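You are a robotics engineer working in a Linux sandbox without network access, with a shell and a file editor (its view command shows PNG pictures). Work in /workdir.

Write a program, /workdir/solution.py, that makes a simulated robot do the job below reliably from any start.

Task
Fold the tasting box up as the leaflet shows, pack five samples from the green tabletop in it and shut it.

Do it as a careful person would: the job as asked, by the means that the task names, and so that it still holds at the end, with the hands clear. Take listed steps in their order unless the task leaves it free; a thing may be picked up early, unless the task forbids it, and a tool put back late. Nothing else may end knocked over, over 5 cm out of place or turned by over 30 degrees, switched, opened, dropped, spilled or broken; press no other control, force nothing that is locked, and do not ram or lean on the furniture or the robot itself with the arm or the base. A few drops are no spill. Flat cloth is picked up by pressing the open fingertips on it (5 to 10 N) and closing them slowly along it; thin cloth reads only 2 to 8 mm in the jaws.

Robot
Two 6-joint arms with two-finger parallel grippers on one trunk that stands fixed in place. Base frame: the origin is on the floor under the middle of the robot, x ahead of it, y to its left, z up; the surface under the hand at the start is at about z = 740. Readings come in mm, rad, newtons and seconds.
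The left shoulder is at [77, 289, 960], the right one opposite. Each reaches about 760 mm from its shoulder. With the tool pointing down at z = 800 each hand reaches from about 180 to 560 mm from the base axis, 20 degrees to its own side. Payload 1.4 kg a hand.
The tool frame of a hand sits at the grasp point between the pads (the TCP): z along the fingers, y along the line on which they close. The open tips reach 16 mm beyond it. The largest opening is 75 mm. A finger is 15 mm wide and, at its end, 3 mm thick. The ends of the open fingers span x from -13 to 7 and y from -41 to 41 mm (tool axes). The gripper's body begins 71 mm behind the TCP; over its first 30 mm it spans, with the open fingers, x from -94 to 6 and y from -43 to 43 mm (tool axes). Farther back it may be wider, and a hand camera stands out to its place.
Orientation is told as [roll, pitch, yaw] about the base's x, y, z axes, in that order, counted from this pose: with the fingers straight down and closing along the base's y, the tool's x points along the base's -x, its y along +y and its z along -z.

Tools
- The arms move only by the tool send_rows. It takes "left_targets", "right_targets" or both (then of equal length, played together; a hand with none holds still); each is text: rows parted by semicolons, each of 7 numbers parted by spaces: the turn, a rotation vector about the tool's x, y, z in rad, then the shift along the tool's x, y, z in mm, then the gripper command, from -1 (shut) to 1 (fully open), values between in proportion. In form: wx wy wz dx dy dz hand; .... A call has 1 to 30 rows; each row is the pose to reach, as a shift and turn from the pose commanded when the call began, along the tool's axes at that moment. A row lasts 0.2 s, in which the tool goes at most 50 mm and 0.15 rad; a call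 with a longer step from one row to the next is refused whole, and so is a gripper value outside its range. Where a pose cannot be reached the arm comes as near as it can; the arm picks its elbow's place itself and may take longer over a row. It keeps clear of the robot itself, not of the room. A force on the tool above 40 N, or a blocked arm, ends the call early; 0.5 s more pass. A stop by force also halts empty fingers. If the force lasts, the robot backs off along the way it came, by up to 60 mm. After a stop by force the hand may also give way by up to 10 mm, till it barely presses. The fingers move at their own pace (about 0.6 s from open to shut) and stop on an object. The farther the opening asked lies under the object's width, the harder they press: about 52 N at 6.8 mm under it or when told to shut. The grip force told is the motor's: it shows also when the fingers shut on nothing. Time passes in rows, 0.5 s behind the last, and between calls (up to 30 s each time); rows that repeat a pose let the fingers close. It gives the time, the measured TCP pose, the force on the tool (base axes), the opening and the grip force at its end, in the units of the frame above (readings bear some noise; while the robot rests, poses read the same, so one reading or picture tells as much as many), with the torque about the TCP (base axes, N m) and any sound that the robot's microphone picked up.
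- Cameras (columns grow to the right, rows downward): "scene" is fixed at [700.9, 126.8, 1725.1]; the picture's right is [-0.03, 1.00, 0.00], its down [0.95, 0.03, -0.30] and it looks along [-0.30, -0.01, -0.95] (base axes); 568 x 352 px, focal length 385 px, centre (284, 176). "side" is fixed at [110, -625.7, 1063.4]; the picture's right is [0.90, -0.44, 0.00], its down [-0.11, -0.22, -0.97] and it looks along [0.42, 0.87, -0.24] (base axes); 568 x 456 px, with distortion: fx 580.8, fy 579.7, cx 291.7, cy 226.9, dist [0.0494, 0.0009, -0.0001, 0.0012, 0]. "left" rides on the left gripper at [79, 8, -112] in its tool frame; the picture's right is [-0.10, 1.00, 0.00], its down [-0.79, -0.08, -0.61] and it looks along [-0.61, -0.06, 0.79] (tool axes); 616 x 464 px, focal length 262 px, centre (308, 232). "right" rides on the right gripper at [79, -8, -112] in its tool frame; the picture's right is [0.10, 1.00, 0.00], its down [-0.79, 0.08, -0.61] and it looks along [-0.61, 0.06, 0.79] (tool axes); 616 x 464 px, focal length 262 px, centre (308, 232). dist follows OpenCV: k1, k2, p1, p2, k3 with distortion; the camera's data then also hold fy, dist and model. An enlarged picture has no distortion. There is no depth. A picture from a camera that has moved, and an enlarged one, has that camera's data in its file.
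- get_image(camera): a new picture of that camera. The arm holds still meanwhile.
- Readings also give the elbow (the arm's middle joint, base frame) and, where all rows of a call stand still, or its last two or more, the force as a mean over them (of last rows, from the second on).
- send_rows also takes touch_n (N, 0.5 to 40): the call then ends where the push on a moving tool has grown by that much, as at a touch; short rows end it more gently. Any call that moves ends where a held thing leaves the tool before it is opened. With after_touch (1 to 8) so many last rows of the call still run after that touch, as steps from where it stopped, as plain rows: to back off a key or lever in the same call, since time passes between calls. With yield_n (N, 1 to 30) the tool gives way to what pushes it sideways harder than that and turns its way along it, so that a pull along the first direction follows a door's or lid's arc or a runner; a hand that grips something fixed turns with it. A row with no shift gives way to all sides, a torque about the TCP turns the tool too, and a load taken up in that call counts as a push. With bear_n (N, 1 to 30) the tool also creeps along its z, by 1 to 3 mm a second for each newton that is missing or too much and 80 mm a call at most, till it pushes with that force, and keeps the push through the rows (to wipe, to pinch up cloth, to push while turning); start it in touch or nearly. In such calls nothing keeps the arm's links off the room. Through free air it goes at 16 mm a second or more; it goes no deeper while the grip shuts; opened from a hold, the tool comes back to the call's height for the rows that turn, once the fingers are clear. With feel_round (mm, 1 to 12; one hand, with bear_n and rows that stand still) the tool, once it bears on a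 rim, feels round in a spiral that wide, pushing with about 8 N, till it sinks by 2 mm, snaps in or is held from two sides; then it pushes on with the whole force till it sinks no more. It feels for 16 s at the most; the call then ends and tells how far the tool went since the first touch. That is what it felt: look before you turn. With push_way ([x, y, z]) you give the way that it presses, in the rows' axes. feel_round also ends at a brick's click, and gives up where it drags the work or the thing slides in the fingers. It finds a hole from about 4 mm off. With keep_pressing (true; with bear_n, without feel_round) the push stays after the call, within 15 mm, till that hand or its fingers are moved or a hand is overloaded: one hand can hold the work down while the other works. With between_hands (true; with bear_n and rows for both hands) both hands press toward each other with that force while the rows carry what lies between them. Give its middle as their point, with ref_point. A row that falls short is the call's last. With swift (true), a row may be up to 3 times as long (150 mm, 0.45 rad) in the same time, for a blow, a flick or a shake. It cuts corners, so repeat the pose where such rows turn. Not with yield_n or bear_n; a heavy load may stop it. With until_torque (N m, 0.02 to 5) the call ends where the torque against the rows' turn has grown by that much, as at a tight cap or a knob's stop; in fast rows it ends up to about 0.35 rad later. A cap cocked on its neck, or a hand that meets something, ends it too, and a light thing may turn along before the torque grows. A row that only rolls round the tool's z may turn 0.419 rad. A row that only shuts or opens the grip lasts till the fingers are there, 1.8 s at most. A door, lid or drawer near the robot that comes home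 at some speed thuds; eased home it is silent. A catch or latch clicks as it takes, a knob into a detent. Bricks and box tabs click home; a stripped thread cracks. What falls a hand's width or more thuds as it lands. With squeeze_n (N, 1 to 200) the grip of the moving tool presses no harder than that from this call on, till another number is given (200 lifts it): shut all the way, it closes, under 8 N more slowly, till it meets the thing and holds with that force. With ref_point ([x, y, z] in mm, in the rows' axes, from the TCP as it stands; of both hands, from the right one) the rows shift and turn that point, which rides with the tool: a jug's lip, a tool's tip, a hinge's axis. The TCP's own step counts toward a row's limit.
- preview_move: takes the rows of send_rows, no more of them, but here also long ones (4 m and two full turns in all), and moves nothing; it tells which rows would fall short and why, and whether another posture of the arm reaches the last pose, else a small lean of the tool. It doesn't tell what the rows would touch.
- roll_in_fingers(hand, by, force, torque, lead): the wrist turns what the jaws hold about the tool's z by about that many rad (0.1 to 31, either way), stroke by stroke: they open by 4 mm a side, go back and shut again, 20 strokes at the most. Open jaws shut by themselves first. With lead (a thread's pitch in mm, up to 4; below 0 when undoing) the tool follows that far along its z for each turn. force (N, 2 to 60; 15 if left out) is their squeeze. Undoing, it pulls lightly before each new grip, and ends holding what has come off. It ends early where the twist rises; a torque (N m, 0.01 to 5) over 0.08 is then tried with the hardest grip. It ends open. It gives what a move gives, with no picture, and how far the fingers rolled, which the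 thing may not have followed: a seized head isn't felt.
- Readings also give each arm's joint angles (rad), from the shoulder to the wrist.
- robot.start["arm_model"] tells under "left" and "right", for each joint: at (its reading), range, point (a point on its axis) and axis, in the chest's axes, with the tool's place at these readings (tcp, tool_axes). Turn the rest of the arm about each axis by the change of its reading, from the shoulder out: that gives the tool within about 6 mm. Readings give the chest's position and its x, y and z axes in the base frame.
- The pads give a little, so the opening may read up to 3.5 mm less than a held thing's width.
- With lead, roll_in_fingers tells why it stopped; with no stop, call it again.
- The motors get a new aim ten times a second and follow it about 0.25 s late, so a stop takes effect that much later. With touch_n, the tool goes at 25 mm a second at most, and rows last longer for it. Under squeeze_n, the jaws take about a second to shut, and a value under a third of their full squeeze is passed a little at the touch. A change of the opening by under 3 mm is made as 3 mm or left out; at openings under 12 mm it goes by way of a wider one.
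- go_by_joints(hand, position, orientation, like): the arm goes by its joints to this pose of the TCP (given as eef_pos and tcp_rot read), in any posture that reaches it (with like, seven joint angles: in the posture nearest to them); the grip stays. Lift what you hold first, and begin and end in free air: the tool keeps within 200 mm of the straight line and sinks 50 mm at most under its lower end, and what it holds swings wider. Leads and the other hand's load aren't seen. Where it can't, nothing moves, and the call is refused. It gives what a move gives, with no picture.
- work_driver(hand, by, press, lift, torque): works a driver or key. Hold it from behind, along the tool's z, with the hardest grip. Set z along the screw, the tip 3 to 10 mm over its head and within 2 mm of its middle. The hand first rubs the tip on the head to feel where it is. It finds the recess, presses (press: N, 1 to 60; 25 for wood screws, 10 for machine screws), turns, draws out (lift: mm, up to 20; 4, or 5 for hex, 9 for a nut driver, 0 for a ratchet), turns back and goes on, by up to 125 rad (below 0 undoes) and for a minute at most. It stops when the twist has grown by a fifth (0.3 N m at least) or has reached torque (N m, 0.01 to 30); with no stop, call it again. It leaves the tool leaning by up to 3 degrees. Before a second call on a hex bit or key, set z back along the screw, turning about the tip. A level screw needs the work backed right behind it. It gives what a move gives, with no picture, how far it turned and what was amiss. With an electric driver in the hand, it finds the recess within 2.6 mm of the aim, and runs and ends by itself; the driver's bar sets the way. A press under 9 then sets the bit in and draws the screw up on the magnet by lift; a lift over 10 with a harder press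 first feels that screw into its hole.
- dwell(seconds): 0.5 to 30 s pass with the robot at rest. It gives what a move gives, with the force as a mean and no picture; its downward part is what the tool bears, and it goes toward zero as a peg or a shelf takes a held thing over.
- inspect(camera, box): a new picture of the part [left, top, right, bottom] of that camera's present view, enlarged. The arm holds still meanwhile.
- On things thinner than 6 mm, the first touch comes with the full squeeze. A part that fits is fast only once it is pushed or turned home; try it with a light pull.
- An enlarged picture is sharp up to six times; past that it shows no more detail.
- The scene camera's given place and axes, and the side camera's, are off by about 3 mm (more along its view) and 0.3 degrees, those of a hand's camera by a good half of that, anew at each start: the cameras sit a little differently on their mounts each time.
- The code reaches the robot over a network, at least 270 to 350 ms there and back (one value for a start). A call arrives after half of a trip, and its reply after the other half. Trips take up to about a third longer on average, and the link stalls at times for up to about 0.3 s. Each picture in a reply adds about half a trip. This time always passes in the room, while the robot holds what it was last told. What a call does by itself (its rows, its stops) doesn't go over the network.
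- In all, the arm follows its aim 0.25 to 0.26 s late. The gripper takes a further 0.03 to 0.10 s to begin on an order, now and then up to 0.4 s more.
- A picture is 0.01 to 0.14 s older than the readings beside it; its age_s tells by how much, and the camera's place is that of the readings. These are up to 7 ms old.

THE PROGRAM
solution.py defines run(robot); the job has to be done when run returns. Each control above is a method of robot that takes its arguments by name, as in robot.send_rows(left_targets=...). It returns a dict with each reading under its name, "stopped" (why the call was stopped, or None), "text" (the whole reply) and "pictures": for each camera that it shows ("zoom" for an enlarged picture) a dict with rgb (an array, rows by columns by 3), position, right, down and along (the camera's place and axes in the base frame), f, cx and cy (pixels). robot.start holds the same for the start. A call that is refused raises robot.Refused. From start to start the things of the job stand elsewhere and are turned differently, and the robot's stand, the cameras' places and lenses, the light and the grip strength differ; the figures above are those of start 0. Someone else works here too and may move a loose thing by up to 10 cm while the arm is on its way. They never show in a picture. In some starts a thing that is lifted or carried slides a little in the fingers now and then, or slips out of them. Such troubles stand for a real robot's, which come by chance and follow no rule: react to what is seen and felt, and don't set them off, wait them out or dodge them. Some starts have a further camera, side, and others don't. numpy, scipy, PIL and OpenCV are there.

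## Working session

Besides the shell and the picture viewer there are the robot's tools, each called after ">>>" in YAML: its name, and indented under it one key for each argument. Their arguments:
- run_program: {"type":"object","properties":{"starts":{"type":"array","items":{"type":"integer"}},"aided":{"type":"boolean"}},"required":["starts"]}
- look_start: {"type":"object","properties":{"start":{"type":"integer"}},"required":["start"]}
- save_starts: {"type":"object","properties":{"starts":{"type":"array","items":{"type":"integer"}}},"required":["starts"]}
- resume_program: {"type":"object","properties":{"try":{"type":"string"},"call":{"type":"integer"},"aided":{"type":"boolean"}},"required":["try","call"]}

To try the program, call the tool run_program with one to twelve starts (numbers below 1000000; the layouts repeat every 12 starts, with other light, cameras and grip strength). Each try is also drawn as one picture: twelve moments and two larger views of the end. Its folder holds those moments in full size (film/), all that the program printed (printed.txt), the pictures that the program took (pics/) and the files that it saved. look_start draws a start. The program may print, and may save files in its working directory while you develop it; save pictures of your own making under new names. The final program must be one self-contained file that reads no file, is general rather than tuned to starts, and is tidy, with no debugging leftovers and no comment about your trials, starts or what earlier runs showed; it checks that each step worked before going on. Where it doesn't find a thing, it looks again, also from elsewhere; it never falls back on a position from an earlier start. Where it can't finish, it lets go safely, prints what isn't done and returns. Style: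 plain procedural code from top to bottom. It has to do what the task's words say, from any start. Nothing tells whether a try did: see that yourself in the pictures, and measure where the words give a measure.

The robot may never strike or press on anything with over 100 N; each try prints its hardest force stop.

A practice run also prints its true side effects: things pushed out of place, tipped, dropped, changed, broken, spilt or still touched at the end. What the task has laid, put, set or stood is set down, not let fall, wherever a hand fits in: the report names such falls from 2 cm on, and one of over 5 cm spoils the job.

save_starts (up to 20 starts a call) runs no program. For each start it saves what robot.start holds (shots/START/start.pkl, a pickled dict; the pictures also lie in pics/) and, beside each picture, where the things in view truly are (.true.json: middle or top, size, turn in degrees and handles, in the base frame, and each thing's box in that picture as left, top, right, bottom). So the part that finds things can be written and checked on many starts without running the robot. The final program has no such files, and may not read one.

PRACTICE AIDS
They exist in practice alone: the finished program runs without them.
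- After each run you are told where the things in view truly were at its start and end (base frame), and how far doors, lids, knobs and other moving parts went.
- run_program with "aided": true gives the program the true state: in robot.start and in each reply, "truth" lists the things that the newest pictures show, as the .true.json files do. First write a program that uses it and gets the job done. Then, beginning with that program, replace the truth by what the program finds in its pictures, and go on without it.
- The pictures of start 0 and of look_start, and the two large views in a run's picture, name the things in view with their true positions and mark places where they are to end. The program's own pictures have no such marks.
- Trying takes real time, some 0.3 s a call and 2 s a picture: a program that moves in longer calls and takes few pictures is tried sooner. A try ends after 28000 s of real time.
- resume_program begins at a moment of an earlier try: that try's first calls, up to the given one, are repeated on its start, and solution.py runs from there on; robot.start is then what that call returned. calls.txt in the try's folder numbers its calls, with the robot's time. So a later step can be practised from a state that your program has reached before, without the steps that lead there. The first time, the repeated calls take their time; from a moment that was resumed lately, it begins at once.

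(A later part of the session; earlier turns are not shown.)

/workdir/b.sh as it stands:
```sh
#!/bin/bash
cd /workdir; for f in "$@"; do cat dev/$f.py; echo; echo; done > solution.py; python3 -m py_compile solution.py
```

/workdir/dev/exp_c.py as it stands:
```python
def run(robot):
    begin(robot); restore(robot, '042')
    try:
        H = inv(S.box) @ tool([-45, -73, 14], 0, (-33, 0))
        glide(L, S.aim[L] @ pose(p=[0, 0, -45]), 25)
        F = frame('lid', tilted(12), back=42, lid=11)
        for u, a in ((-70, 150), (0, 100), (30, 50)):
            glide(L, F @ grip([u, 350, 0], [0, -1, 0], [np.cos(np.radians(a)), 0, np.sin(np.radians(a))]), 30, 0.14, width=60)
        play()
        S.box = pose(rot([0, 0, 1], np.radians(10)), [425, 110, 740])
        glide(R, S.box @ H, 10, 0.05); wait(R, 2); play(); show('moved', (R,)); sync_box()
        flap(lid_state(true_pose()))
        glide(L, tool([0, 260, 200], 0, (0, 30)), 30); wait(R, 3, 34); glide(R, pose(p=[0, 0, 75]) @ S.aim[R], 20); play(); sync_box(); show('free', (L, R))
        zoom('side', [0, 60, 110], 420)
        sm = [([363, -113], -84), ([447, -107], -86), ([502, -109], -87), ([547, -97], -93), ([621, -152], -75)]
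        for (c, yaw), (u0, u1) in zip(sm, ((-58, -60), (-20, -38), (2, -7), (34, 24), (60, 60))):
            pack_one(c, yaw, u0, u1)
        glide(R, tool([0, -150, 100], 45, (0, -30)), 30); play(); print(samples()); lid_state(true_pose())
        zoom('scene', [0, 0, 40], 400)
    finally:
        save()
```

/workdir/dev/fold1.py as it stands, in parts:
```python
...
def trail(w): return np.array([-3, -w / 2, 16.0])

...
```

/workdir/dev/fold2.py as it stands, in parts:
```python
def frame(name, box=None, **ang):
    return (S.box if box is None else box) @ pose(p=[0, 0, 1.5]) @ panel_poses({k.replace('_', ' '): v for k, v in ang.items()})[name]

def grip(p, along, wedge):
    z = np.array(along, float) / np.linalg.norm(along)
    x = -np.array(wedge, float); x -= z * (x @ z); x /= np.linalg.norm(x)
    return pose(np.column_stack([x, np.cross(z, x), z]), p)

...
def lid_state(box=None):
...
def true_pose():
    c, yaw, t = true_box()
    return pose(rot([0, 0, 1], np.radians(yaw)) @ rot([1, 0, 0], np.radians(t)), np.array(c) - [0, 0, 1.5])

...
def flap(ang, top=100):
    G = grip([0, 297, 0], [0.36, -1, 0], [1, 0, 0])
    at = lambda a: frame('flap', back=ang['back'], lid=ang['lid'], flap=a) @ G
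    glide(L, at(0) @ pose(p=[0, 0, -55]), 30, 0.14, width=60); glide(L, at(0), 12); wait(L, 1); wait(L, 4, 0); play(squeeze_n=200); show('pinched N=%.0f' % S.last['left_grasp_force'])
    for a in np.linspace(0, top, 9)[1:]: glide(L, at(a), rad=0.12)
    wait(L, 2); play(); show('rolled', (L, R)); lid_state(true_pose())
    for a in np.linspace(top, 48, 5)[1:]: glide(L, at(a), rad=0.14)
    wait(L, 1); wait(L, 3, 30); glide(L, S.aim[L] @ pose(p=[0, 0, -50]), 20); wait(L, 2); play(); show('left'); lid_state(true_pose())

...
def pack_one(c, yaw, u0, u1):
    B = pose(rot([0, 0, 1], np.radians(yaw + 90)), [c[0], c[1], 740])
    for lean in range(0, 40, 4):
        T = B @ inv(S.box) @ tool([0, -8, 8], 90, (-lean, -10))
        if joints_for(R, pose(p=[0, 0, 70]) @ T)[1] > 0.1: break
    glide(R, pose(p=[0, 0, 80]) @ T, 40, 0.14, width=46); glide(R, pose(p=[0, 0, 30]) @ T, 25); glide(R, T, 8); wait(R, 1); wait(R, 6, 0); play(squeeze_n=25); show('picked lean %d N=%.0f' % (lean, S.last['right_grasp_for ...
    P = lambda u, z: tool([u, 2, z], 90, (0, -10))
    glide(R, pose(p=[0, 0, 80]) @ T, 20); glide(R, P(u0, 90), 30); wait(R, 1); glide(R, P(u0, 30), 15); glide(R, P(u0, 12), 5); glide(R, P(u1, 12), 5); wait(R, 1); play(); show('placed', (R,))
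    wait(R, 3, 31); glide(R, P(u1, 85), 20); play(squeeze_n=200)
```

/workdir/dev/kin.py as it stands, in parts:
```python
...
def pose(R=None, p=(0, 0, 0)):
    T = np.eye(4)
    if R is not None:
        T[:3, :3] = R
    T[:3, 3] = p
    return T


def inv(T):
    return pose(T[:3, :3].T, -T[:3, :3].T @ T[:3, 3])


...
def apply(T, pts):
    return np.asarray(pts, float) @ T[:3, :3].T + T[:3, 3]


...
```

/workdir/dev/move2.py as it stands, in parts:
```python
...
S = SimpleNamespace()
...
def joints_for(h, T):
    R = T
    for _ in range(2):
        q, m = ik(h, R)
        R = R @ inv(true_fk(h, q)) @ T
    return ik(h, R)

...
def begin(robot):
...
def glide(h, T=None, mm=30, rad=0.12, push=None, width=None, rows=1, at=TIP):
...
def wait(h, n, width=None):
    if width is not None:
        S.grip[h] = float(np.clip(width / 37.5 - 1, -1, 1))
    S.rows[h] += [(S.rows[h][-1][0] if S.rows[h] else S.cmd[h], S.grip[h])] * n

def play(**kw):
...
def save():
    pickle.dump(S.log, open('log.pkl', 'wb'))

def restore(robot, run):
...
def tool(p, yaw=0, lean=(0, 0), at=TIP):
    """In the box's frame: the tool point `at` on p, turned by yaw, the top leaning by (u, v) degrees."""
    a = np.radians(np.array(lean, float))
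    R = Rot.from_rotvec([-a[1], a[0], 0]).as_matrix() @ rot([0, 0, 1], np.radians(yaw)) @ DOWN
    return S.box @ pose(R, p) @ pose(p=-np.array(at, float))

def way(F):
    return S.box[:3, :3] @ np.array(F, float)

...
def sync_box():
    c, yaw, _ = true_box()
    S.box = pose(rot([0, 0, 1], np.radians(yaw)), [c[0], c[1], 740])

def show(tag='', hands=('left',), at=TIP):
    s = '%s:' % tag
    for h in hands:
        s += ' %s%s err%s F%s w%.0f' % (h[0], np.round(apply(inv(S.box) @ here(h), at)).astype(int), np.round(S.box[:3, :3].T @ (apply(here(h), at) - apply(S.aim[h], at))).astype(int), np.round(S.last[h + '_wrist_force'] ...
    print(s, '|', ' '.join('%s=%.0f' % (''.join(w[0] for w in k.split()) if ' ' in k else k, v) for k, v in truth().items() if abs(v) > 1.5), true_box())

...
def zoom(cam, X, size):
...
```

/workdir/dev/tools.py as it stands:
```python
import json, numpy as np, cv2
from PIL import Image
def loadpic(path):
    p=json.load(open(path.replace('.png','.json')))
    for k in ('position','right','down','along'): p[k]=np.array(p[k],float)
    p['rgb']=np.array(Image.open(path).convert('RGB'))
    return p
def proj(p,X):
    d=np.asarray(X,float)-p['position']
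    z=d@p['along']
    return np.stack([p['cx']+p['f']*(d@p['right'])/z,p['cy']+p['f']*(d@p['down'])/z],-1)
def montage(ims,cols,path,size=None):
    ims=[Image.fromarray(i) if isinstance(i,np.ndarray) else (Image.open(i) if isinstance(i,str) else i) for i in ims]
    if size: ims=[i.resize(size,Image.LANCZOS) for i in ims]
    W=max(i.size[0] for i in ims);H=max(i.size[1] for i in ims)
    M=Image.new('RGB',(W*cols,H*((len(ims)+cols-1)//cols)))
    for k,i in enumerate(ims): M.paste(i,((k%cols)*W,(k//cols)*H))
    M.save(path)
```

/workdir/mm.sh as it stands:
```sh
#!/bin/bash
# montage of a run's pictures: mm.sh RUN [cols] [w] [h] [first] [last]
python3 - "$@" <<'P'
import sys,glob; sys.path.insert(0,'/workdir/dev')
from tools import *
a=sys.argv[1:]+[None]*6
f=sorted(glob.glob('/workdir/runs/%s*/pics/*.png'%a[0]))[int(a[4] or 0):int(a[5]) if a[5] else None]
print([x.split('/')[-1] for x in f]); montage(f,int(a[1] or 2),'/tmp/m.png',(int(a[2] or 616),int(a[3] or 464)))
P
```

```bash
cd /workdir && python3 - <<'E'
s=open('dev/fold2.py').read()
s=s.replace("grip([0, 297, 0], [0.36, -1, 0]","grip([45, 297, 0], [0.3, -1, 0]")
s=s.replace("T = B @ inv(S.box) @ tool([0, -8, 8], 90, (-lean, -10))","T = B @ inv(S.box) @ tool([0, -8, 8], 90, (-lean, -22))")
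s=s.replace("""    P = lambda u, z: tool([u, 2, z], 90, (0, -10))
""","""    for ln in range(0, 40, 3):
        P = lambda u, z: tool([u, 2, z], 90, (-ln, -22))
        if joints_for(R, P(max(u0, u1), 90))[1] > 0.08: break
    print('leans', lean, ln)
""")
open('dev/fold2.py','w').write(s)
s=open('dev/exp_c.py').read()
s=s.replace("np.radians(10)), [425, 110, 740]","np.radians(0)), [425, 75, 740]").replace("((-58, -60), (-20, -38), (2, -7), (34, 24), (60, 60))","((55, 62), (20, 38), (-5, 9), (-34, -20), (-60, -56))")
open('dev/exp_c.py','w').write(s)
E
./b.sh kin boxmodel move2 fold1 fold2 exp_c;  T0=042:532.0 python3 dev/dry.py 0 425 75 0 2>&1| grep -v '|' | tail -20
```

```text
restored at 531.8 531.8
   state {'back': 40.9, 'lid': 13.2, 'flap': -1.4, 'far wing': -1.4, 'near wing': 0.1} []
   state {'back': 40.9, 'lid': 13.2, 'flap': -1.4, 'far wing': -1.4, 'near wing': 0.1} []
   state {'back': 40.9, 'lid': 13.2, 'flap': -1.4, 'far wing': -1.4, 'near wing': 0.1} []
Traceback (most recent call last):
  File "/workdir/dev/dry.py", line 46, in <module>
    f=Fake(int(sys.argv[1]));solution.run(f);print('time',f.t,'calls',f.n)
                             ~~~~~~~~~~~~^^^
  File "/workdir/solution.py", line 561, in run
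    glide(L, tool([0, 260, 200], 0, (0, 30)), 30); wait(R, 3, 34); glide(R, pose(p=[0, 0, 75]) @ S.aim[R], 20); play(); sync_box(); show('free', (L, R))
    ~~~~~^^^^^^^^^^^^^^^^^^^^^^^^^^^^^^^^^^^^^^^^
  File "/workdir/solution.py", line 212, in glide
    assert m > 0, (h, q, m)
           ^^^^^
AssertionError: ('left', array([-0.28762808,  0.68704705,  1.09365719,  1.54088568,  1.08789758,
       -0.3695821 ]), np.float64(-0.004885684231903609))
```

```bash
cd /workdir && sed -i 's/tool(\[0, 260, 200\], 0, (0, 30))/tool([-20, 280, 215], 0, (-22, 20))/' dev/exp_c.py; ./b.sh kin boxmodel move2 fold1 fold2 exp_c;  T0=042:532.0 python3 dev/dry.py 0 425 75 0 2>&1| grep -v '|' | tail -20
```

```text
restored at 531.8 531.8
   state {'back': 40.9, 'lid': 13.2, 'flap': -1.4, 'far wing': -1.4, 'near wing': 0.1} []
   state {'back': 40.9, 'lid': 13.2, 'flap': -1.4, 'far wing': -1.4, 'near wing': 0.1} []
   state {'back': 40.9, 'lid': 13.2, 'flap': -1.4, 'far wing': -1.4, 'near wing': 0.1} []
leans 0 6
leans 0 0
leans 0 0
leans 0 0
leans 16 0
[]
   state {'back': 40.9, 'lid': 13.2, 'flap': -1.4, 'far wing': -1.4, 'near wing': 0.1} []
time 626.9 calls 24
```

>>> resume_program:
  try: "042_start0"
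  call: 181
  aided: true

```text
start 0: the program ran to its end; ended at 639 s after 24 calls; force stops 0; side effects: none; picture: runs/043_start0/film.png
truly, at the start (base frame, mm): tasting box middle [419.0, 137.0, 741.0], turned 5.0 degrees; sample middle [547.0, -97.0, 751.0], turned -93.0 degrees; tasting box inside top [418.0, 139.0, 743.0], turned 5.0 degrees; sample middle [363.0, -113.0, 751.0], turned -84.0 degrees; sample middle [502.0, -109.0, 751.0], turned -87.0 degrees; sample middle [447.0, -107.0, 751.0], turned -86.0 degrees; sample middle [621.0, -152.0, 751.0], turned -75.0 degrees; tasting box left side middle [297.0, 127.0, 741.0], turned to -0.0 degrees (shut 90.0, open 0.0); tasting box left front ear middle [306.0, 24.0, 741.0], turned to -0.0 degrees (shut 90.0, open 0.0); tasting box left back ear middle [288.0, 228.0, 741.0], turned to 0.0 degrees (shut 90.0, open 0.0); tasting box front wall middle [427.0, 35.0, 741.0], turned to -0.0 degrees (shut 90.0, open 0.0); tasting box wall top middle [430.0, 6.0, 741.0], turned to 0.0 degrees (shut 90.0, open 0.0); tasting box back wall middle [410.0, 239.0, 741.0], turned to 0.0 degrees (shut 90.0, open 0.0); tasting box inner wall middle [432.0, -22.0, 741.0], turned to 0.0 degrees (shut 90.0, open 0.0); tasting box left lid wing middle [291.0, 329.0, 741.0], turned to 0.0 degrees (shut 90.0, open 0.0); tasting box right side middle [540.0, 147.0, 741.0], turned to -0.0 degrees (shut 90.0, open 0.0)
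truly, at the end (base frame, mm): tasting box middle [429.0, 73.0, 741.0], turned 0.0 degrees; sample middle [501.0, 85.0, 754.0], turned -84.0 degrees; tasting box inside top [429.0, 75.0, 743.0], turned 0.0 degrees; sample middle [472.0, 90.0, 754.0], turned -85.0 degrees; sample middle [442.0, 89.0, 754.0], turned -84.0 degrees; sample middle [408.0, 90.0, 754.0], turned -89.0 degrees; sample middle [636.0, -191.0, 751.0], turned -95.0 degrees; tasting box wall top middle [428.0, 0.0, 793.0], turned to 81.1 degrees (shut 90.0, open 0.0); tasting box lid flap middle [429.0, 278.0, 904.0], turned to 49.1 degrees (shut 90.0, open 0.0); tasting box front wall middle [428.0, -4.0, 767.0], turned to 89.5 degrees (shut 90.0, open 0.0); tasting box inner wall middle [428.0, 3.0, 768.0], turned to 98.0 degrees (shut 90.0, open 0.0); tasting box right front ear middle [496.0, -1.0, 768.0], turned to 89.6 degrees (shut 90.0, open 0.0); tasting box lid middle [429.0, 235.0, 829.0], turned to 9.7 degrees (shut 90.0, open 0.0); tasting box left lid wing middle [337.0, 223.0, 844.0], turned to 89.8 degrees (shut 90.0, open 0.0); tasting box left side middle [332.0, 73.0, 767.0], turned to 89.7 degrees (shut 90.0, open 0.0); tasting box right side middle [526.0, 73.0, 767.0], turned to 88.8 degrees (shut 90.0, open 0.0)
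truly, parts that move: tasting box left side turns from 90 (shut) to 0 (open) degrees: -0 at the start, -0 to 89.8 on the way, 89.7 at the end; tasting box left front ear turns from 90 (shut) to 0 (open) degrees: -0 at the start, -0 to 89.6 on the way, 89.6 at the end; tasting box left back ear turns from 90 (shut) to 0 (open) degrees: 0 at the start, 0 to 86.7 on the way, 86.5 at the end; tasting box front wall turns from 90 (shut) to 0 (open) degrees: -0 at the start, -0 to 89.6 on the way, 89.5 at the end; tasting box wall top turns from 90 (shut) to 0 (open) degrees: 0 at the start, 0 to 81.8 on the way, 81.1 at the end; tasting box back wall turns from 90 (shut) to 0 (open) degrees: 0 at the start, 0 to 40.1 on the way, 40.1 at the end; tasting box inner wall turns from 90 (shut) to 0 (open) degrees: 0 at the start, 0 to 98.9 on the way, 98 at the end; tasting box left lid wing turns from 90 (shut) to 0 (open) degrees: 0 at the start, 0 to 151 on the way, 89.8 at the end
99 top=82 ns=90 fw=89 lid=18 ffe=90 ([431.0, 69.0, 742.0], -1.0, 0)
   state {'back': 36.6, 'lid': 17.8, 'flap': 96.1, 'far wing': 89.4, 'near wing': 89.7} ['lid', 'flap', 'far wing']
left: l[ 37 190 210] err[-1  2  0] F[-1  1 -3] w30 | nfe=90 front=90 inner=99 top=82 lf=49 ns=90 ffe=90 fw=89 lid=10 ([428.0, 73.0, 743.0], 0.0, 1)
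   state {'back': 39.2, 'lid': 10.6, 'flap': 49.2, 'far wing': 89.3, 'near wing': 89.7} ['lid', 'flap', 'far wing']
free: l[-21 284 216] err[-4  5  1] F[6 2 2] w30 r[-48 -66  88] err[ 1  5 -1] F[-1  0 -4] w34 | nfe=90 top=81 inner=98 front=90 ns=90 lf=49 ffe=90 nbe=86 fs=89 ([429.0, 73.0, 741.0], 0.0, 0)
picked lean 0 N=25: r[ -69 -195    5] err[-3 -1 -3] F[2 1 4] w24 | lf=49 nfe=90 front=90 inner=98 top=81 ffe=90 lid=10 nw=90 ([429.0, 73.0, 741.0], 0.0, 0)
leans 0 6
placed: r[61  1 12] err[-1 -1  0] F[-13  -9   1] w24 | fs=89 ffe=90 fbe=85 inner=98 front=90 top=81 lf=49 back=40 nfe=90 ([429.0, 73.0, 741.0], 0.0, 0)
picked lean 0 N=25: r[  17 -192    7] err[-1 -4 -1] F[1 1 4] w24 | lf=49 front=90 top=81 inner=98 ffe=90 nfe=90 lid=10 nw=90 ([429.0, 73.0, 741.0], 0.0, 0)
leans 0 3
placed: r[36  4 12] err[-2  2  0] F[-8 -6  1] w24 | fs=89 inner=98 ffe=90 front=90 top=81 fbe=85 lf=49 back=40 nfe=90 ([429.0, 73.0, 741.0], 0.0, 0)
picked lean 0 N=25: r[  73 -197    4] err[ 0 -7 -4] F[-2 -1  2] w24 | lf=49 ffe=90 front=90 inner=98 top=81 lid=10 nw=90 nfe=90 ([429.0, 73.0, 741.0], 0.0, 0)
leans 0 0
placed: r[ 8  0 11] err[-1 -2 -1] F[-11  -7   0] w24 | inner=98 front=90 top=81 ffe=90 fs=89 nfe=90 fbe=85 ns=90 back=40 ([429.0, 73.0, 741.0], 0.0, 0)
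picked lean 0 N=26: r[ 116 -185    6] err[-1 -7 -2] F[5 1 3] w24 | lf=49 ffe=90 front=90 inner=98 top=81 lid=10 nw=90 fs=89 ([429.0, 73.0, 741.0], 0.0, 0)
leans 0 0
placed: r[-23   2  11] err[-3  0 -1] F[-9 -7  0] w24 | inner=98 front=90 top=81 ns=90 nfe=90 nbe=86 back=40 lf=49 ffe=90 ([429.0, 73.0, 741.0], 0.0, 0)
picked lean 16 N=24: r[ 203 -235   25] err[ 9 -3 17] F[ 1 -1  5] w0 | lf=49 lid=10 nw=90 ffe=90 fw=89 front=90 top=81 fs=89 ([429.0, 73.0, 741.0], 0.0, 0)
leans 16 0
placed: r[-59   5  12] err[-3  3  0] F[-6 -4  2] w0 | ns=90 nfe=90 nbe=86 inner=98 front=90 top=81 lf=49 back=40 ffe=90 ([429.0, 73.0, 741.0], 0.0, 0)
[([408.0, 90.0, 754.0], -89.0), ([442.0, 89.0, 754.0], -84.0), ([472.0, 90.0, 754.0], -85.0), ([501.0, 85.0, 754.0], -84.0), ([636.0, -191.0, 751.0], -95.0)]
   state {'back': 40.2, 'lid': 9.6, 'flap': 49.1, 'far wing': 89.3, 'near wing': 89.8} ['lid', 'flap', 'near wing']
```

```bash
cd /workdir; tail -1 runs/043_start0/calls.txt; cat >> dev/fold2.py <<'E'

def on(name, r, **ang):
    v0 = {'lid': 127.7, 'flap': 270.2}[name]
    F = frame(name, np.eye(4), **ang)
    return apply(F, [0, v0 + r, -1.5]), F[:3, 2]

def shut(ang, f_in=106):
    w = 64; UL = -12
    def left(b, l, r, lean, F, off=0, rows=4):
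        p, n = on('lid', r, back=b, lid=l)
        glide(L, tool(p - off * n, 0, (UL, lean), trail(w)), 30, 0.14, push=way(F * n), at=trail(w), width=w, rows=rows)
    def right(p, F=(0, 0, 0), lean=-45, rows=1, mm=20):
        glide(R, tool(p, 0, (-10, lean)), mm, 0.14, push=way(F), width=0, rows=rows)
    def sync():
        k = max(len(S.rows[L]), len(S.rows[R]))
        for h in (L, R): wait(h, k - len(S.rows[h]))
    b0, l0 = ang['back'], ang['lid']
    right([0, -100, 60]); right([0, -90, 25]); right([0, -80, 25], mm=4)
    glide(L, tool([0, 250, 130], 0, (UL, 57), trail(w)), 30, 0.14, width=w); left(b0, l0, 110, 57, 0, 18); left(b0, l0, 60, 57, 0, 10); play(); show('ready', (L, R))
    for b, l, r, lean, F in ((b0 + 15, l0 + 5, 58, 57, 1.5), (72, l0 + 8, 56, 55, 2), (90, l0 + 10, 54, 52, 3), (91, 35, 52, 52, 4)): left(b, l, r, lean, F)
    wait(L, 1); play(); show('l35', (L, R)); lid_state(true_pose())
    left(91, 45, 51, 52, 4); left(91, 55, 50, 49, 4); wait(L, 1); play(); show('l55', (L, R)); lid_state(true_pose()); zoom('side', [0, 0, 70], 360)
    f0 = ang['flap']; p, n = on('flap', 28, back=90, lid=55, flap=f0)
    right([0, -105, 45]); right([0, -125, 120]); right(p - 22 * n)
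    for f in np.linspace(f0, 100, 5):
        p, n = on('flap', 28, back=90, lid=55, flap=f); right(p, n * 5 * (f - f0) / 50, rows=2)
    wait(R, 1); play(); show('f100', (L, R)); lid_state(true_pose())
    for l, r, lean in ((61, 49, 47), (67, 48, 45), (73, 47, 43)):
        p, n = on('flap', 28, back=90, lid=l, flap=f_in); right(p, n * 6, rows=3); left(91, l, r, lean, 4, rows=3); sync()
    wait(L, 1); play(); show('l73', (L, R)); lid_state(true_pose()); zoom('side', [0, 0, 70], 360)
    left(91, 82, 46, 41, 8); wait(L, 2); play(); show('l82', (L, R)); lid_state(true_pose())
    right([0, -80, 72], rows=3); right([0, -80, 95]); right([0, -52, 90], lean=-30); play(); show('out', (L, R)); lid_state(true_pose())
    right([0, -52, 54], (0, 0, -10), -30, mm=5); left(91, 90, 45, 40, 6, rows=7); sync(); wait(L, 2); play(); show('down', (L, R)); lid_state(true_pose()); zoom('side', [0, 0, 40], 360)
    S.robot.dwell(seconds=10)
    left(91, 90, 45, 40, 0); glide(L, S.aim[L] @ pose(p=[0, 0, -60]), 15); play(); show('left off', (L, R)); lid_state(true_pose())
    right([0, -52, 56], lean=-30, rows=2); right([0, -70, 120], lean=-30); wait(R, 5); play(); show('off', (L, R)); lid_state(true_pose())
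    S.last = S.robot.dwell(seconds=15); show('later'); lid_state(true_pose()); zoom('side', [0, 0, 40], 360)
E
cat > dev/exp_c.py <<'E'
def run(robot):
    begin(robot); restore(robot, '043'); sync_box()
    try:
        shut(lid_state())
    finally:
        save()
E
./b.sh kin boxmodel move2 fold1 fold2 exp_c;  T0=043:639.0 python3 dev/dry.py 0 2>&1| grep -v '|' | grep -v state | tail -20
```

```text
205 638.4 s inspect
restored at 638.0 638.0
time 670.3 calls 16
```

>>> resume_program:
  try: "043_start0"
  call: 205
  aided: true

```text
start 0: the program ran to its end; ended at 700 s after 16 calls; force stops 0; side effects: none; picture: runs/044_start0/film.png
truly, at the start (base frame, mm): tasting box middle [419.0, 137.0, 741.0], turned 5.0 degrees; sample middle [547.0, -97.0, 751.0], turned -93.0 degrees; tasting box inside top [418.0, 139.0, 743.0], turned 5.0 degrees; sample middle [363.0, -113.0, 751.0], turned -84.0 degrees; sample middle [502.0, -109.0, 751.0], turned -87.0 degrees; sample middle [447.0, -107.0, 751.0], turned -86.0 degrees; sample middle [621.0, -152.0, 751.0], turned -75.0 degrees; tasting box left side middle [297.0, 127.0, 741.0], turned to -0.0 degrees (shut 90.0, open 0.0); tasting box left front ear middle [306.0, 24.0, 741.0], turned to -0.0 degrees (shut 90.0, open 0.0); tasting box left back ear middle [288.0, 228.0, 741.0], turned to 0.0 degrees (shut 90.0, open 0.0); tasting box front wall middle [427.0, 35.0, 741.0], turned to -0.0 degrees (shut 90.0, open 0.0); tasting box wall top middle [430.0, 6.0, 741.0], turned to 0.0 degrees (shut 90.0, open 0.0); tasting box back wall middle [410.0, 239.0, 741.0], turned to 0.0 degrees (shut 90.0, open 0.0); tasting box inner wall middle [432.0, -22.0, 741.0], turned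 to 0.0 degrees (shut 90.0, open 0.0); tasting box left lid wing middle [291.0, 329.0, 741.0], turned to 0.0 degrees (shut 90.0, open 0.0); tasting box right side middle [540.0, 147.0, 741.0], turned to -0.0 degrees (shut 90.0, open 0.0)
truly, at the end (base frame, mm): tasting box middle [426.0, 59.0, 741.0], turned 1.0 degrees; sample middle [498.0, 73.0, 754.0], turned -83.0 degrees; tasting box inside top [426.0, 61.0, 743.0], turned 1.0 degrees; sample middle [470.0, 78.0, 754.0], turned -84.0 degrees; sample middle [440.0, 77.0, 754.0], turned -84.0 degrees; sample middle [405.0, 77.0, 754.0], turned -88.0 degrees; sample middle [636.0, -191.0, 751.0], turned -95.0 degrees; tasting box lid flap middle [426.0, -4.0, 813.0], turned to 90.0 degrees (shut 90.0, open 0.0); tasting box back wall middle [425.0, 138.0, 767.0], turned to 85.9 degrees (shut 90.0, open 0.0); tasting box wall top middle [426.0, -14.0, 793.0], turned to 87.6 degrees (shut 90.0, open 0.0); tasting box left back ear middle [357.0, 132.0, 767.0], turned to 89.3 degrees (shut 90.0, open 0.0); tasting box lid middle [426.0, 71.0, 813.0], turned to 77.3 degrees (shut 90.0, open 0.0); tasting box inner wall middle [426.0, -11.0, 768.0], turned to 91.6 degrees (shut 90.0, open 0.0); tasting box front wall middle [426.0, -18.0, 767.0], turned to 89.4 degrees (shut 90.0, open 0.0); tasting box right back ear middle [493.0, 133.0, 767.0], turned to 89.3 degrees (shut 90.0, open 0.0); tasting box left front ear middle [359.0, -15.0, 767.0], turned to 89.6 degrees (shut 90.0, open 0.0)
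truly, parts that move: tasting box left side turns from 90 (shut) to 0 (open) degrees: -0 at the start, -0 to 89.8 on the way, 89.7 at the end; tasting box left front ear turns from 90 (shut) to 0 (open) degrees: -0 at the start, -0 to 89.6 on the way, 89.6 at the end; tasting box left back ear turns from 90 (shut) to 0 (open) degrees: 0 at the start, 0 to 90 on the way, 89.3 at the end; tasting box front wall turns from 90 (shut) to 0 (open) degrees: -0 at the start, -0 to 89.6 on the way, 89.4 at the end; tasting box wall top turns from 90 (shut) to 0 (open) degrees: 0 at the start, 0 to 87.6 on the way, 87.6 at the end; tasting box back wall turns from 90 (shut) to 0 (open) degrees: 0 at the start, 0 to 90.5 on the way, 85.9 at the end; tasting box inner wall turns from 90 (shut) to 0 (open) degrees: 0 at the start, 0 to 98.9 on the way, 91.6 at the end; tasting box left lid wing turns from 90 (shut) to 0 (open) degrees: 0 at the start, 0 to 89.8 on the way, 88.8 at the end
lid': 55.2, 'flap': 49.1, 'far wing': 89.3, 'near wing': 89.8} ['back', 'lid']
f100: l[-7 58 52] err[-9  2 -6] F[3 3 2] w64 r[ -3 -60 101] err[-3 -6 -8] F[-7 -9  3] w0 | lf=92 back=88 top=81 lid=63 nbe=90 inner=98 front=90 fbe=90 nfe=90 ([429.0, 71.0, 741.0], 0.0, 0)
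   state {'back': 88.4, 'lid': 62.9, 'flap': 91.8, 'far wing': 89.3, 'near wing': 89.8} ['back', 'lid', 'flap']
l73: l[-6 61 45] err[-9  6 -1] F[-2  5  2] w64 r[  3 -62  74] err[3 0 7] F[ 2 -6  5] w0 | lf=90 top=81 back=86 inner=98 front=90 lid=77 nbe=89 nfe=90 fbe=89 ([429.0, 74.0, 741.0], 0.0, 0)
   state {'back': 85.9, 'lid': 76.7, 'flap': 89.5, 'far wing': 89.3, 'near wing': 89.8} ['back', 'lid', 'flap']
l82: l[-7 61 43] err[-9  7  4] F[-5  8 13] w64 r[  3 -61  74] err[3 0 7] F[ 1 -5  5] w0 | lf=90 top=81 back=86 inner=98 front=90 lid=77 nbe=89 nfe=90 fbe=89 ([429.0, 74.0, 741.0], 0.0, 0)
   state {'back': 86.0, 'lid': 77.1, 'flap': 90.3, 'far wing': 89.3, 'near wing': 89.8} ['back', 'lid', 'flap']
out: l[-7 59 43] err[-9  4  4] F[-5  4 12] w64 r[  2 -46  97] err[2 6 7] F[-9 -4  0] w0 | back=89 lf=94 top=81 lid=74 nbe=90 inner=98 front=90 fbe=90 nw=89 ([429.0, 74.0, 741.0], 0.0, 0)
   state {'back': 89.0, 'lid': 73.9, 'flap': 93.6, 'far wing': 89.3, 'near wing': 88.8} ['back', 'lid', 'flap', 'near wing']
down: l[-7 59 43] err[-9  4 10] F[-5  7 13] w64 r[  8 -32  86] err[ 8 20 32] F[-2  0 19] w0 | back=88 lf=93 lid=74 top=84 nbe=90 inner=95 front=89 fbe=90 nw=89 ([429.0, 74.0, 741.0], 0.0, 0)
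   state {'back': 88.6, 'lid': 74.5, 'flap': 93.2, 'far wing': 89.3, 'near wing': 88.8} ['back', 'lid', 'flap', 'near wing']
left off: l[-11  92  78] err[-2 -1  0] F[ 4 -1 -3] w64 r[  7 -28  84] err[ 7 24 30] F[-2  1 18] w0 | lf=90 lid=78 top=88 back=86 inner=92 front=89 nbe=89 ffe=90 fw=89 ([430.0, 73.0, 741.0], 0.0, 0)
   state {'back': 86.0, 'lid': 77.5, 'flap': 89.9, 'far wing': 89.3, 'near wing': 88.8} ['back', 'lid', 'flap', 'far wing']
off: l[-13  93  78] err[-4  0  0] F[ 4 -2 -3] w64 r[ -3 -66 121] err[-3  4  1] F[-1  1 -4] w0 | lf=90 back=86 top=88 nbe=89 lid=77 inner=92 front=89 fbe=89 nfe=90 ([426.0, 59.0, 741.0], 1.0, 0)
   state {'back': 86.0, 'lid': 77.4, 'flap': 90.0, 'far wing': 89.3, 'near wing': 88.8} ['back', 'lid', 'flap']
later: l[-13  94  79] err[-4  0  1] F[ 4  0 -3] w64 | lf=90 back=86 top=88 nbe=89 lid=77 inner=92 front=89 fbe=89 nfe=90 ([426.0, 59.0, 741.0], 1.0, 0)
   state {'back': 86.0, 'lid': 77.4, 'flap': 90.0, 'far wing': 89.3, 'near wing': 88.8} ['back', 'lid', 'flap']
```

```bash
cd /workdir && head -9 runs/044_start0/printed.txt; ./mm.sh 044 2 616 464
```

```text
restored at 638.0 638.4
   state {'back': 40.1, 'lid': 9.7, 'flap': 49.1, 'far wing': 89.3, 'near wing': 89.8} ['lid', 'flap', 'near wing']
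ready: l[ -7 180  48] err[-10  -1   2] F[0 0 3] w64 r[  0 -82  25] err[ 0 -2  0] F[-6 -3  4] w0 | front=90 inner=98 top=81 lid=10 nfe=90 ffe=90 nw=90 back=40 lf=49 ([429.0, 73.0, 741.0], 0.0, 0)
l35: l[-9 63 71] err[-12  -3   0] F[0 3 5] w64 r[  1 -81  26] err[ 1 -1  1] F[-5 -3  3] w0 | front=90 inner=98 top=81 lid=38 back=90 nfe=90 ffe=90 nbe=90 nw=90 ([429.0, 73.0, 741.0], 0.0, 0)
   state {'back': 90.6, 'lid': 38.4, 'flap': 49.1, 'far wing': 89.3, 'near wing': 89.8} ['back', 'lid', 'near wing']
l55: l[-7 57 56] err[-10   1  -2] F[4 4 2] w64 r[  1 -81  26] err[ 1 -1  1] F[-5 -3  4] w0 | front=90 inner=98 top=81 back=90 lid=55 nfe=90 nbe=90 ffe=90 fbe=90 ([429.0, 71.0, 741.0], 0.0, 0)
   state {'back': 90.4, 'lid': 55.2, 'flap': 49.1, 'far wing': 89.3, 'near wing': 89.8} ['back', 'lid']
f100: l[-7 58 52] err[-9  2 -6] F[3 3 2] w64 r[ -3 -60 101] err[-3 -6 -8] F[-7 -9  3] w0 | lf=92 back=88 top=81 lid=63 nbe=90 inner=98 front=90 fbe=90 nfe=90 ([429.0, 71.0, 741.0], 0.0, 0)
   state {'back': 88.4, 'lid': 62.9, 'flap': 91.8, 'far wing': 89.3, 'near wing': 89.8} ['back', 'lid', 'flap']
['270_zoom.png', '274_zoom.png', '277_zoom.png', '282_zoom.png', '288_zoom.png']
```

View /tmp/m.png

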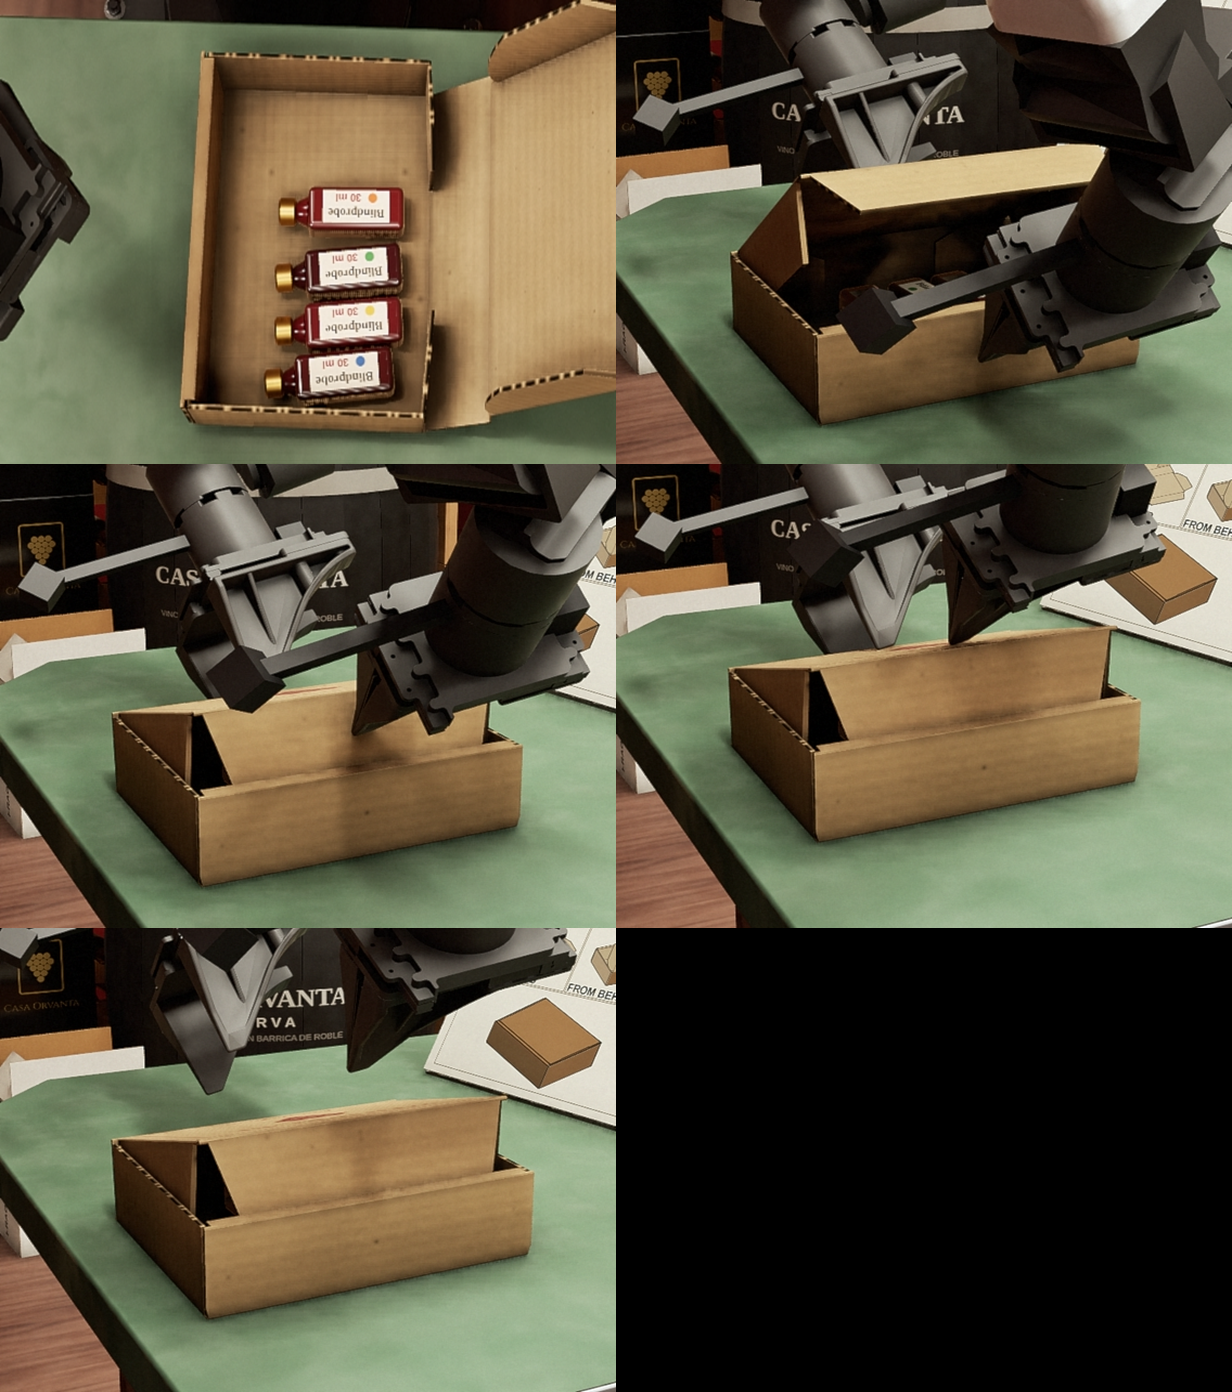

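```bash
cd /workdir; tail -1 runs/044_start0/calls.txt; cat > dev/exp_c.py <<'E'
def run(robot):
    begin(robot); restore(robot, '044'); sync_box()
    try:
        w = 64; UL = -12
        def left(b, l, r, lean, F, off=0, rows=4):
            p, n = on('lid', r, back=b, lid=l)
            glide(L, tool(p - off * n, 0, (UL, lean), trail(w)), 30, 0.14, push=way(F * n), at=trail(w), width=w, rows=rows)
        def right(p, F=(0, 0, 0), lean=-45, rows=1, mm=20):
            glide(R, tool(p, 0, (-10, lean)), mm, 0.14, push=way(F), width=0, rows=rows)
        left(90, 77, 47, 43, 0, 25); left(91, 80, 47, 43, 4); right([0, -90, 95]); right([0, -80, 62]); right([0, -70, 62], mm=4); wait(R, 1); play(); show('ready', (L, R)); lid_state(true_pose())
        for v, F in ((-65, 5), (-62, 8), (-59, 9), (-56, 10), (-53, 10)):
            right([0, v, 62], (0, F, 0), rows=2); wait(R, 2); play(); show('v%d' % v, (L, R)); a = lid_state(true_pose())
            if a['lid'] > 79: break
        left(91, 86, 46, 41, 8); wait(L, 2); play(); show('l86', (L, R)); lid_state(true_pose())
        right([0, -80, 66], rows=3); right([0, -80, 90]); right([0, -48, 85], lean=-20); play(); show('out', (L, R)); lid_state(true_pose())
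        right([0, -48, 54], (0, 0, -10), -20, mm=5); left(91, 90, 45, 40, 6, rows=7); wait(L, 2); play(); show('down', (L, R)); lid_state(true_pose()); zoom('side', [0, 0, 40], 360)
        left(91, 90, 45, 40, 0); glide(L, S.aim[L] @ pose(p=[0, 0, -60]), 15); play(); show('left off', (L, R)); lid_state(true_pose())
        right([0, -48, 56], lean=-20, rows=2); right([0, -48, 120], lean=-20); wait(R, 5); play(); show('off', (L, R)); lid_state(true_pose())
        S.last = S.robot.dwell(seconds=15); show('later'); lid_state(true_pose()); zoom('side', [0, 0, 40], 360)
    finally:
        save()
E
./b.sh kin boxmodel move2 fold1 fold2 exp_c;  T0=044:700.0 python3 dev/dry.py 0 426 59 1 2>&1| grep -v '|' | grep -v state | tail -20
```

```text
221 699.3 s inspect
restored at 683.1 683.1
time 723.7499999999998 calls 14
```

>>> resume_program:
  try: "044_start0"
  call: 221
  aided: true

```text
start 0: the program ran to its end; ended at 734 s after 10 calls; force stops 0; side effects: none; picture: runs/045_start0/film.png
truly, at the start (base frame, mm): tasting box middle [419.0, 137.0, 741.0], turned 5.0 degrees; sample middle [547.0, -97.0, 751.0], turned -93.0 degrees; tasting box inside top [418.0, 139.0, 743.0], turned 5.0 degrees; sample middle [363.0, -113.0, 751.0], turned -84.0 degrees; sample middle [502.0, -109.0, 751.0], turned -87.0 degrees; sample middle [447.0, -107.0, 751.0], turned -86.0 degrees; sample middle [621.0, -152.0, 751.0], turned -75.0 degrees; tasting box left side middle [297.0, 127.0, 741.0], turned to -0.0 degrees (shut 90.0, open 0.0); tasting box left front ear middle [306.0, 24.0, 741.0], turned to -0.0 degrees (shut 90.0, open 0.0); tasting box left back ear middle [288.0, 228.0, 741.0], turned to 0.0 degrees (shut 90.0, open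 0.0); tasting box front wall middle [427.0, 35.0, 741.0], turned to -0.0 degrees (shut 90.0, open 0.0); tasting box wall top middle [430.0, 6.0, 741.0], turned to 0.0 degrees (shut 90.0, open 0.0); tasting box back wall middle [410.0, 239.0, 741.0], turned to 0.0 degrees (shut 90.0, open 0.0); tasting box inner wall middle [432.0, -22.0, 741.0], turned to 0.0 degrees (shut 90.0, open 0.0); tasting box left lid wing middle [291.0, 329.0, 741.0], turned to 0.0 degrees (shut 90.0, open 0.0); tasting box right side middle [540.0, 147.0, 741.0], turned to -0.0 degrees (shut 90.0, open 0.0)
truly, at the end (base frame, mm): tasting box middle [428.0, 60.0, 741.0], turned 1.0 degrees; sample middle [500.0, 75.0, 754.0], turned -82.0 degrees; tasting box inside top [428.0, 62.0, 743.0], turned 1.0 degrees; sample middle [472.0, 80.0, 754.0], turned -83.0 degrees; sample middle [442.0, 78.0, 754.0], turned -83.0 degrees; sample middle [407.0, 78.0, 754.0], turned -87.0 degrees; sample middle [636.0, -191.0, 751.0], turned -95.0 degrees; tasting box back wall middle [426.0, 137.0, 767.0], turned to 87.7 degrees (shut 90.0, open 0.0); tasting box wall top middle [430.0, -14.0, 793.0], turned to 88.7 degrees (shut 90.0, open 0.0); tasting box left back ear middle [358.0, 132.0, 767.0], turned to 89.5 degrees (shut 90.0, open 0.0); tasting box lid middle [428.0, 67.0, 789.0], turned to 95.0 degrees (shut 90.0, open 0.0); tasting box inner wall middle [430.0, -10.0, 768.0], turned to 91.8 degrees (shut 90.0, open 0.0); tasting box front wall middle [430.0, -17.0, 767.0], turned to 89.5 degrees (shut 90.0, open 0.0); tasting box lid flap middle [430.0, -6.0, 765.0], turned to 83.2 degrees (shut 90.0, open 0.0); tasting box right back ear middle [494.0, 135.0, 767.0], turned to 89.5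 degrees (shut 90.0, open 0.0); tasting box left lid wing middle [336.0, 62.0, 770.0], turned to 88.5 degrees (shut 90.0, open 0.0)
truly, parts that move: tasting box left side turns from 90 (shut) to 0 (open) degrees: -0 at the start, -0 to 89.7 on the way, 89.7 at the end; tasting box left front ear turns from 90 (shut) to 0 (open) degrees: -0 at the start, -0 to -0 on the way, -0 at the end; tasting box left back ear turns from 90 (shut) to 0 (open) degrees: 0 at the start, 0 to 90 on the way, 89.5 at the end; tasting box front wall turns from 90 (shut) to 0 (open) degrees: -0 at the start, -0 to 89.5 on the way, 89.5 at the end; tasting box wall top turns from 90 (shut) to 0 (open) degrees: 0 at the start, 0 to 88.7 on the way, 88.7 at the end; tasting box back wall turns from 90 (shut) to 0 (open) degrees: 0 at the start, 0 to 90.5 on the way, 87.7 at the end; tasting box inner wall turns from 90 (shut) to 0 (open) degrees: 0 at the start, 0 to 98 on the way, 91.8 at the end; tasting box left lid wing turns from 90 (shut) to 0 (open) degrees: 0 at the start, 0 to 89.8 on the way, 88.5 at the end
l[-8 56 43] err[-11   3   3] F[ 0  4 10] w64 r[  2 -74  61] err[ 2 -4 -1] F[-6 -3  3] w0 | lf=91 top=88 back=87 front=89 inner=92 nbe=89 lid=77 fbe=89 nw=89 ([428.0, 56.0, 741.0], 2.0, 0)
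   state {'back': 86.7, 'lid': 76.8, 'flap': 90.8, 'far wing': 89.3, 'near wing': 88.8} ['back', 'lid', 'flap', 'near wing']
v-65: l[-8 57 38] err[-11   4  -1] F[1 3 7] w64 r[  1 -64  64] err[1 1 2] F[-7 -8  4] w0 | top=88 lf=92 back=87 front=89 inner=92 nbe=89 lid=84 fbe=89 nw=89 ([428.0, 58.0, 741.0], 2.0, 0)
   state {'back': 86.7, 'lid': 84.0, 'flap': 92.2, 'far wing': 89.3, 'near wing': 88.7} ['back', 'lid', 'flap', 'near wing']
l86: l[-9 59 29] err[-11   5  -7] F[-6  2  8] w64 r[ -2 -51  69] err[-2 14  7] F[-6 -2  2] w0 | back=88 top=88 inner=92 front=89 lf=85 nbe=90 lid=95 fbe=90 nw=88 ([428.0, 60.0, 741.0], 1.0, 0)
   state {'back': 87.8, 'lid': 94.5, 'flap': 85.0, 'far wing': 89.3, 'near wing': 88.5} ['back', 'lid', 'flap', 'near wing']
out: l[-9 59 29] err[-11   5  -7] F[-4  2  8] w64 r[  5 -39  90] err[5 9 5] F[-8 -3  0] w0 | back=88 nbe=89 top=88 lid=95 inner=92 lf=85 front=89 fbe=90 nw=88 ([428.0, 60.0, 741.0], 1.0, 0)
   state {'back': 87.8, 'lid': 94.6, 'flap': 85.0, 'far wing': 89.3, 'near wing': 88.5} ['back', 'lid', 'flap', 'near wing']
down: l[-8 59 28] err[-10   4  -4] F[-6  2  7] w64 r[-15 -61  46] err[-15 -13  -8] F[ 1 -1 16] w0 | top=89 back=88 inner=92 front=90 lf=83 nbe=90 lid=95 fbe=90 nw=88 ([428.0, 60.0, 741.0], 1.0, 0)
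   state {'back': 87.8, 'lid': 95.0, 'flap': 83.2, 'far wing': 89.3, 'near wing': 88.5} ['back', 'lid', 'flap', 'near wing']
left off: l[-10  92  78] err[-1 -2  1] F[ 6 -1 -2] w64 r[-15 -62  46] err[-15 -14  -8] F[ 0 -1 16] w0 | top=89 inner=92 front=90 lf=83 back=88 lid=95 nbe=90 nw=88 ns=90 ([428.0, 60.0, 741.0], 1.0, 0)
   state {'back': 87.8, 'lid': 95.0, 'flap': 83.2, 'far wing': 89.3, 'near wing': 88.5} ['back', 'lid', 'flap', 'near wing']
off: l[-14  93  78] err[-5 -1  1] F[ 5 -1 -3] w64 r[  1 -51 117] err[ 1 -3 -3] F[-2 -2 -3] w0 | back=88 top=89 nbe=90 inner=92 front=90 lid=95 lf=83 fbe=90 nw=88 ([428.0, 60.0, 741.0], 1.0, 0)
   state {'back': 87.8, 'lid': 94.9, 'flap': 83.2, 'far wing': 89.3, 'near wing': 88.5} ['back', 'lid', 'flap', 'near wing']
later: l[-14  94  79] err[-5  0  1] F[ 4 -1 -2] w64 | back=88 top=89 nbe=90 lid=95 inner=92 front=90 lf=83 fbe=90 nw=88 ([428.0, 60.0, 741.0], 1.0, 0)
   state {'back': 87.8, 'lid': 94.9, 'flap': 83.2, 'far wing': 89.3, 'near wing': 88.5} ['back', 'lid', 'flap', 'near wing']
```

```bash
cd /workdir && ./mm.sh 045 2 616 464 -2; cp solution.py runs/closing_ok.py
```

```text
['295_zoom.png', '300_zoom.png']
```

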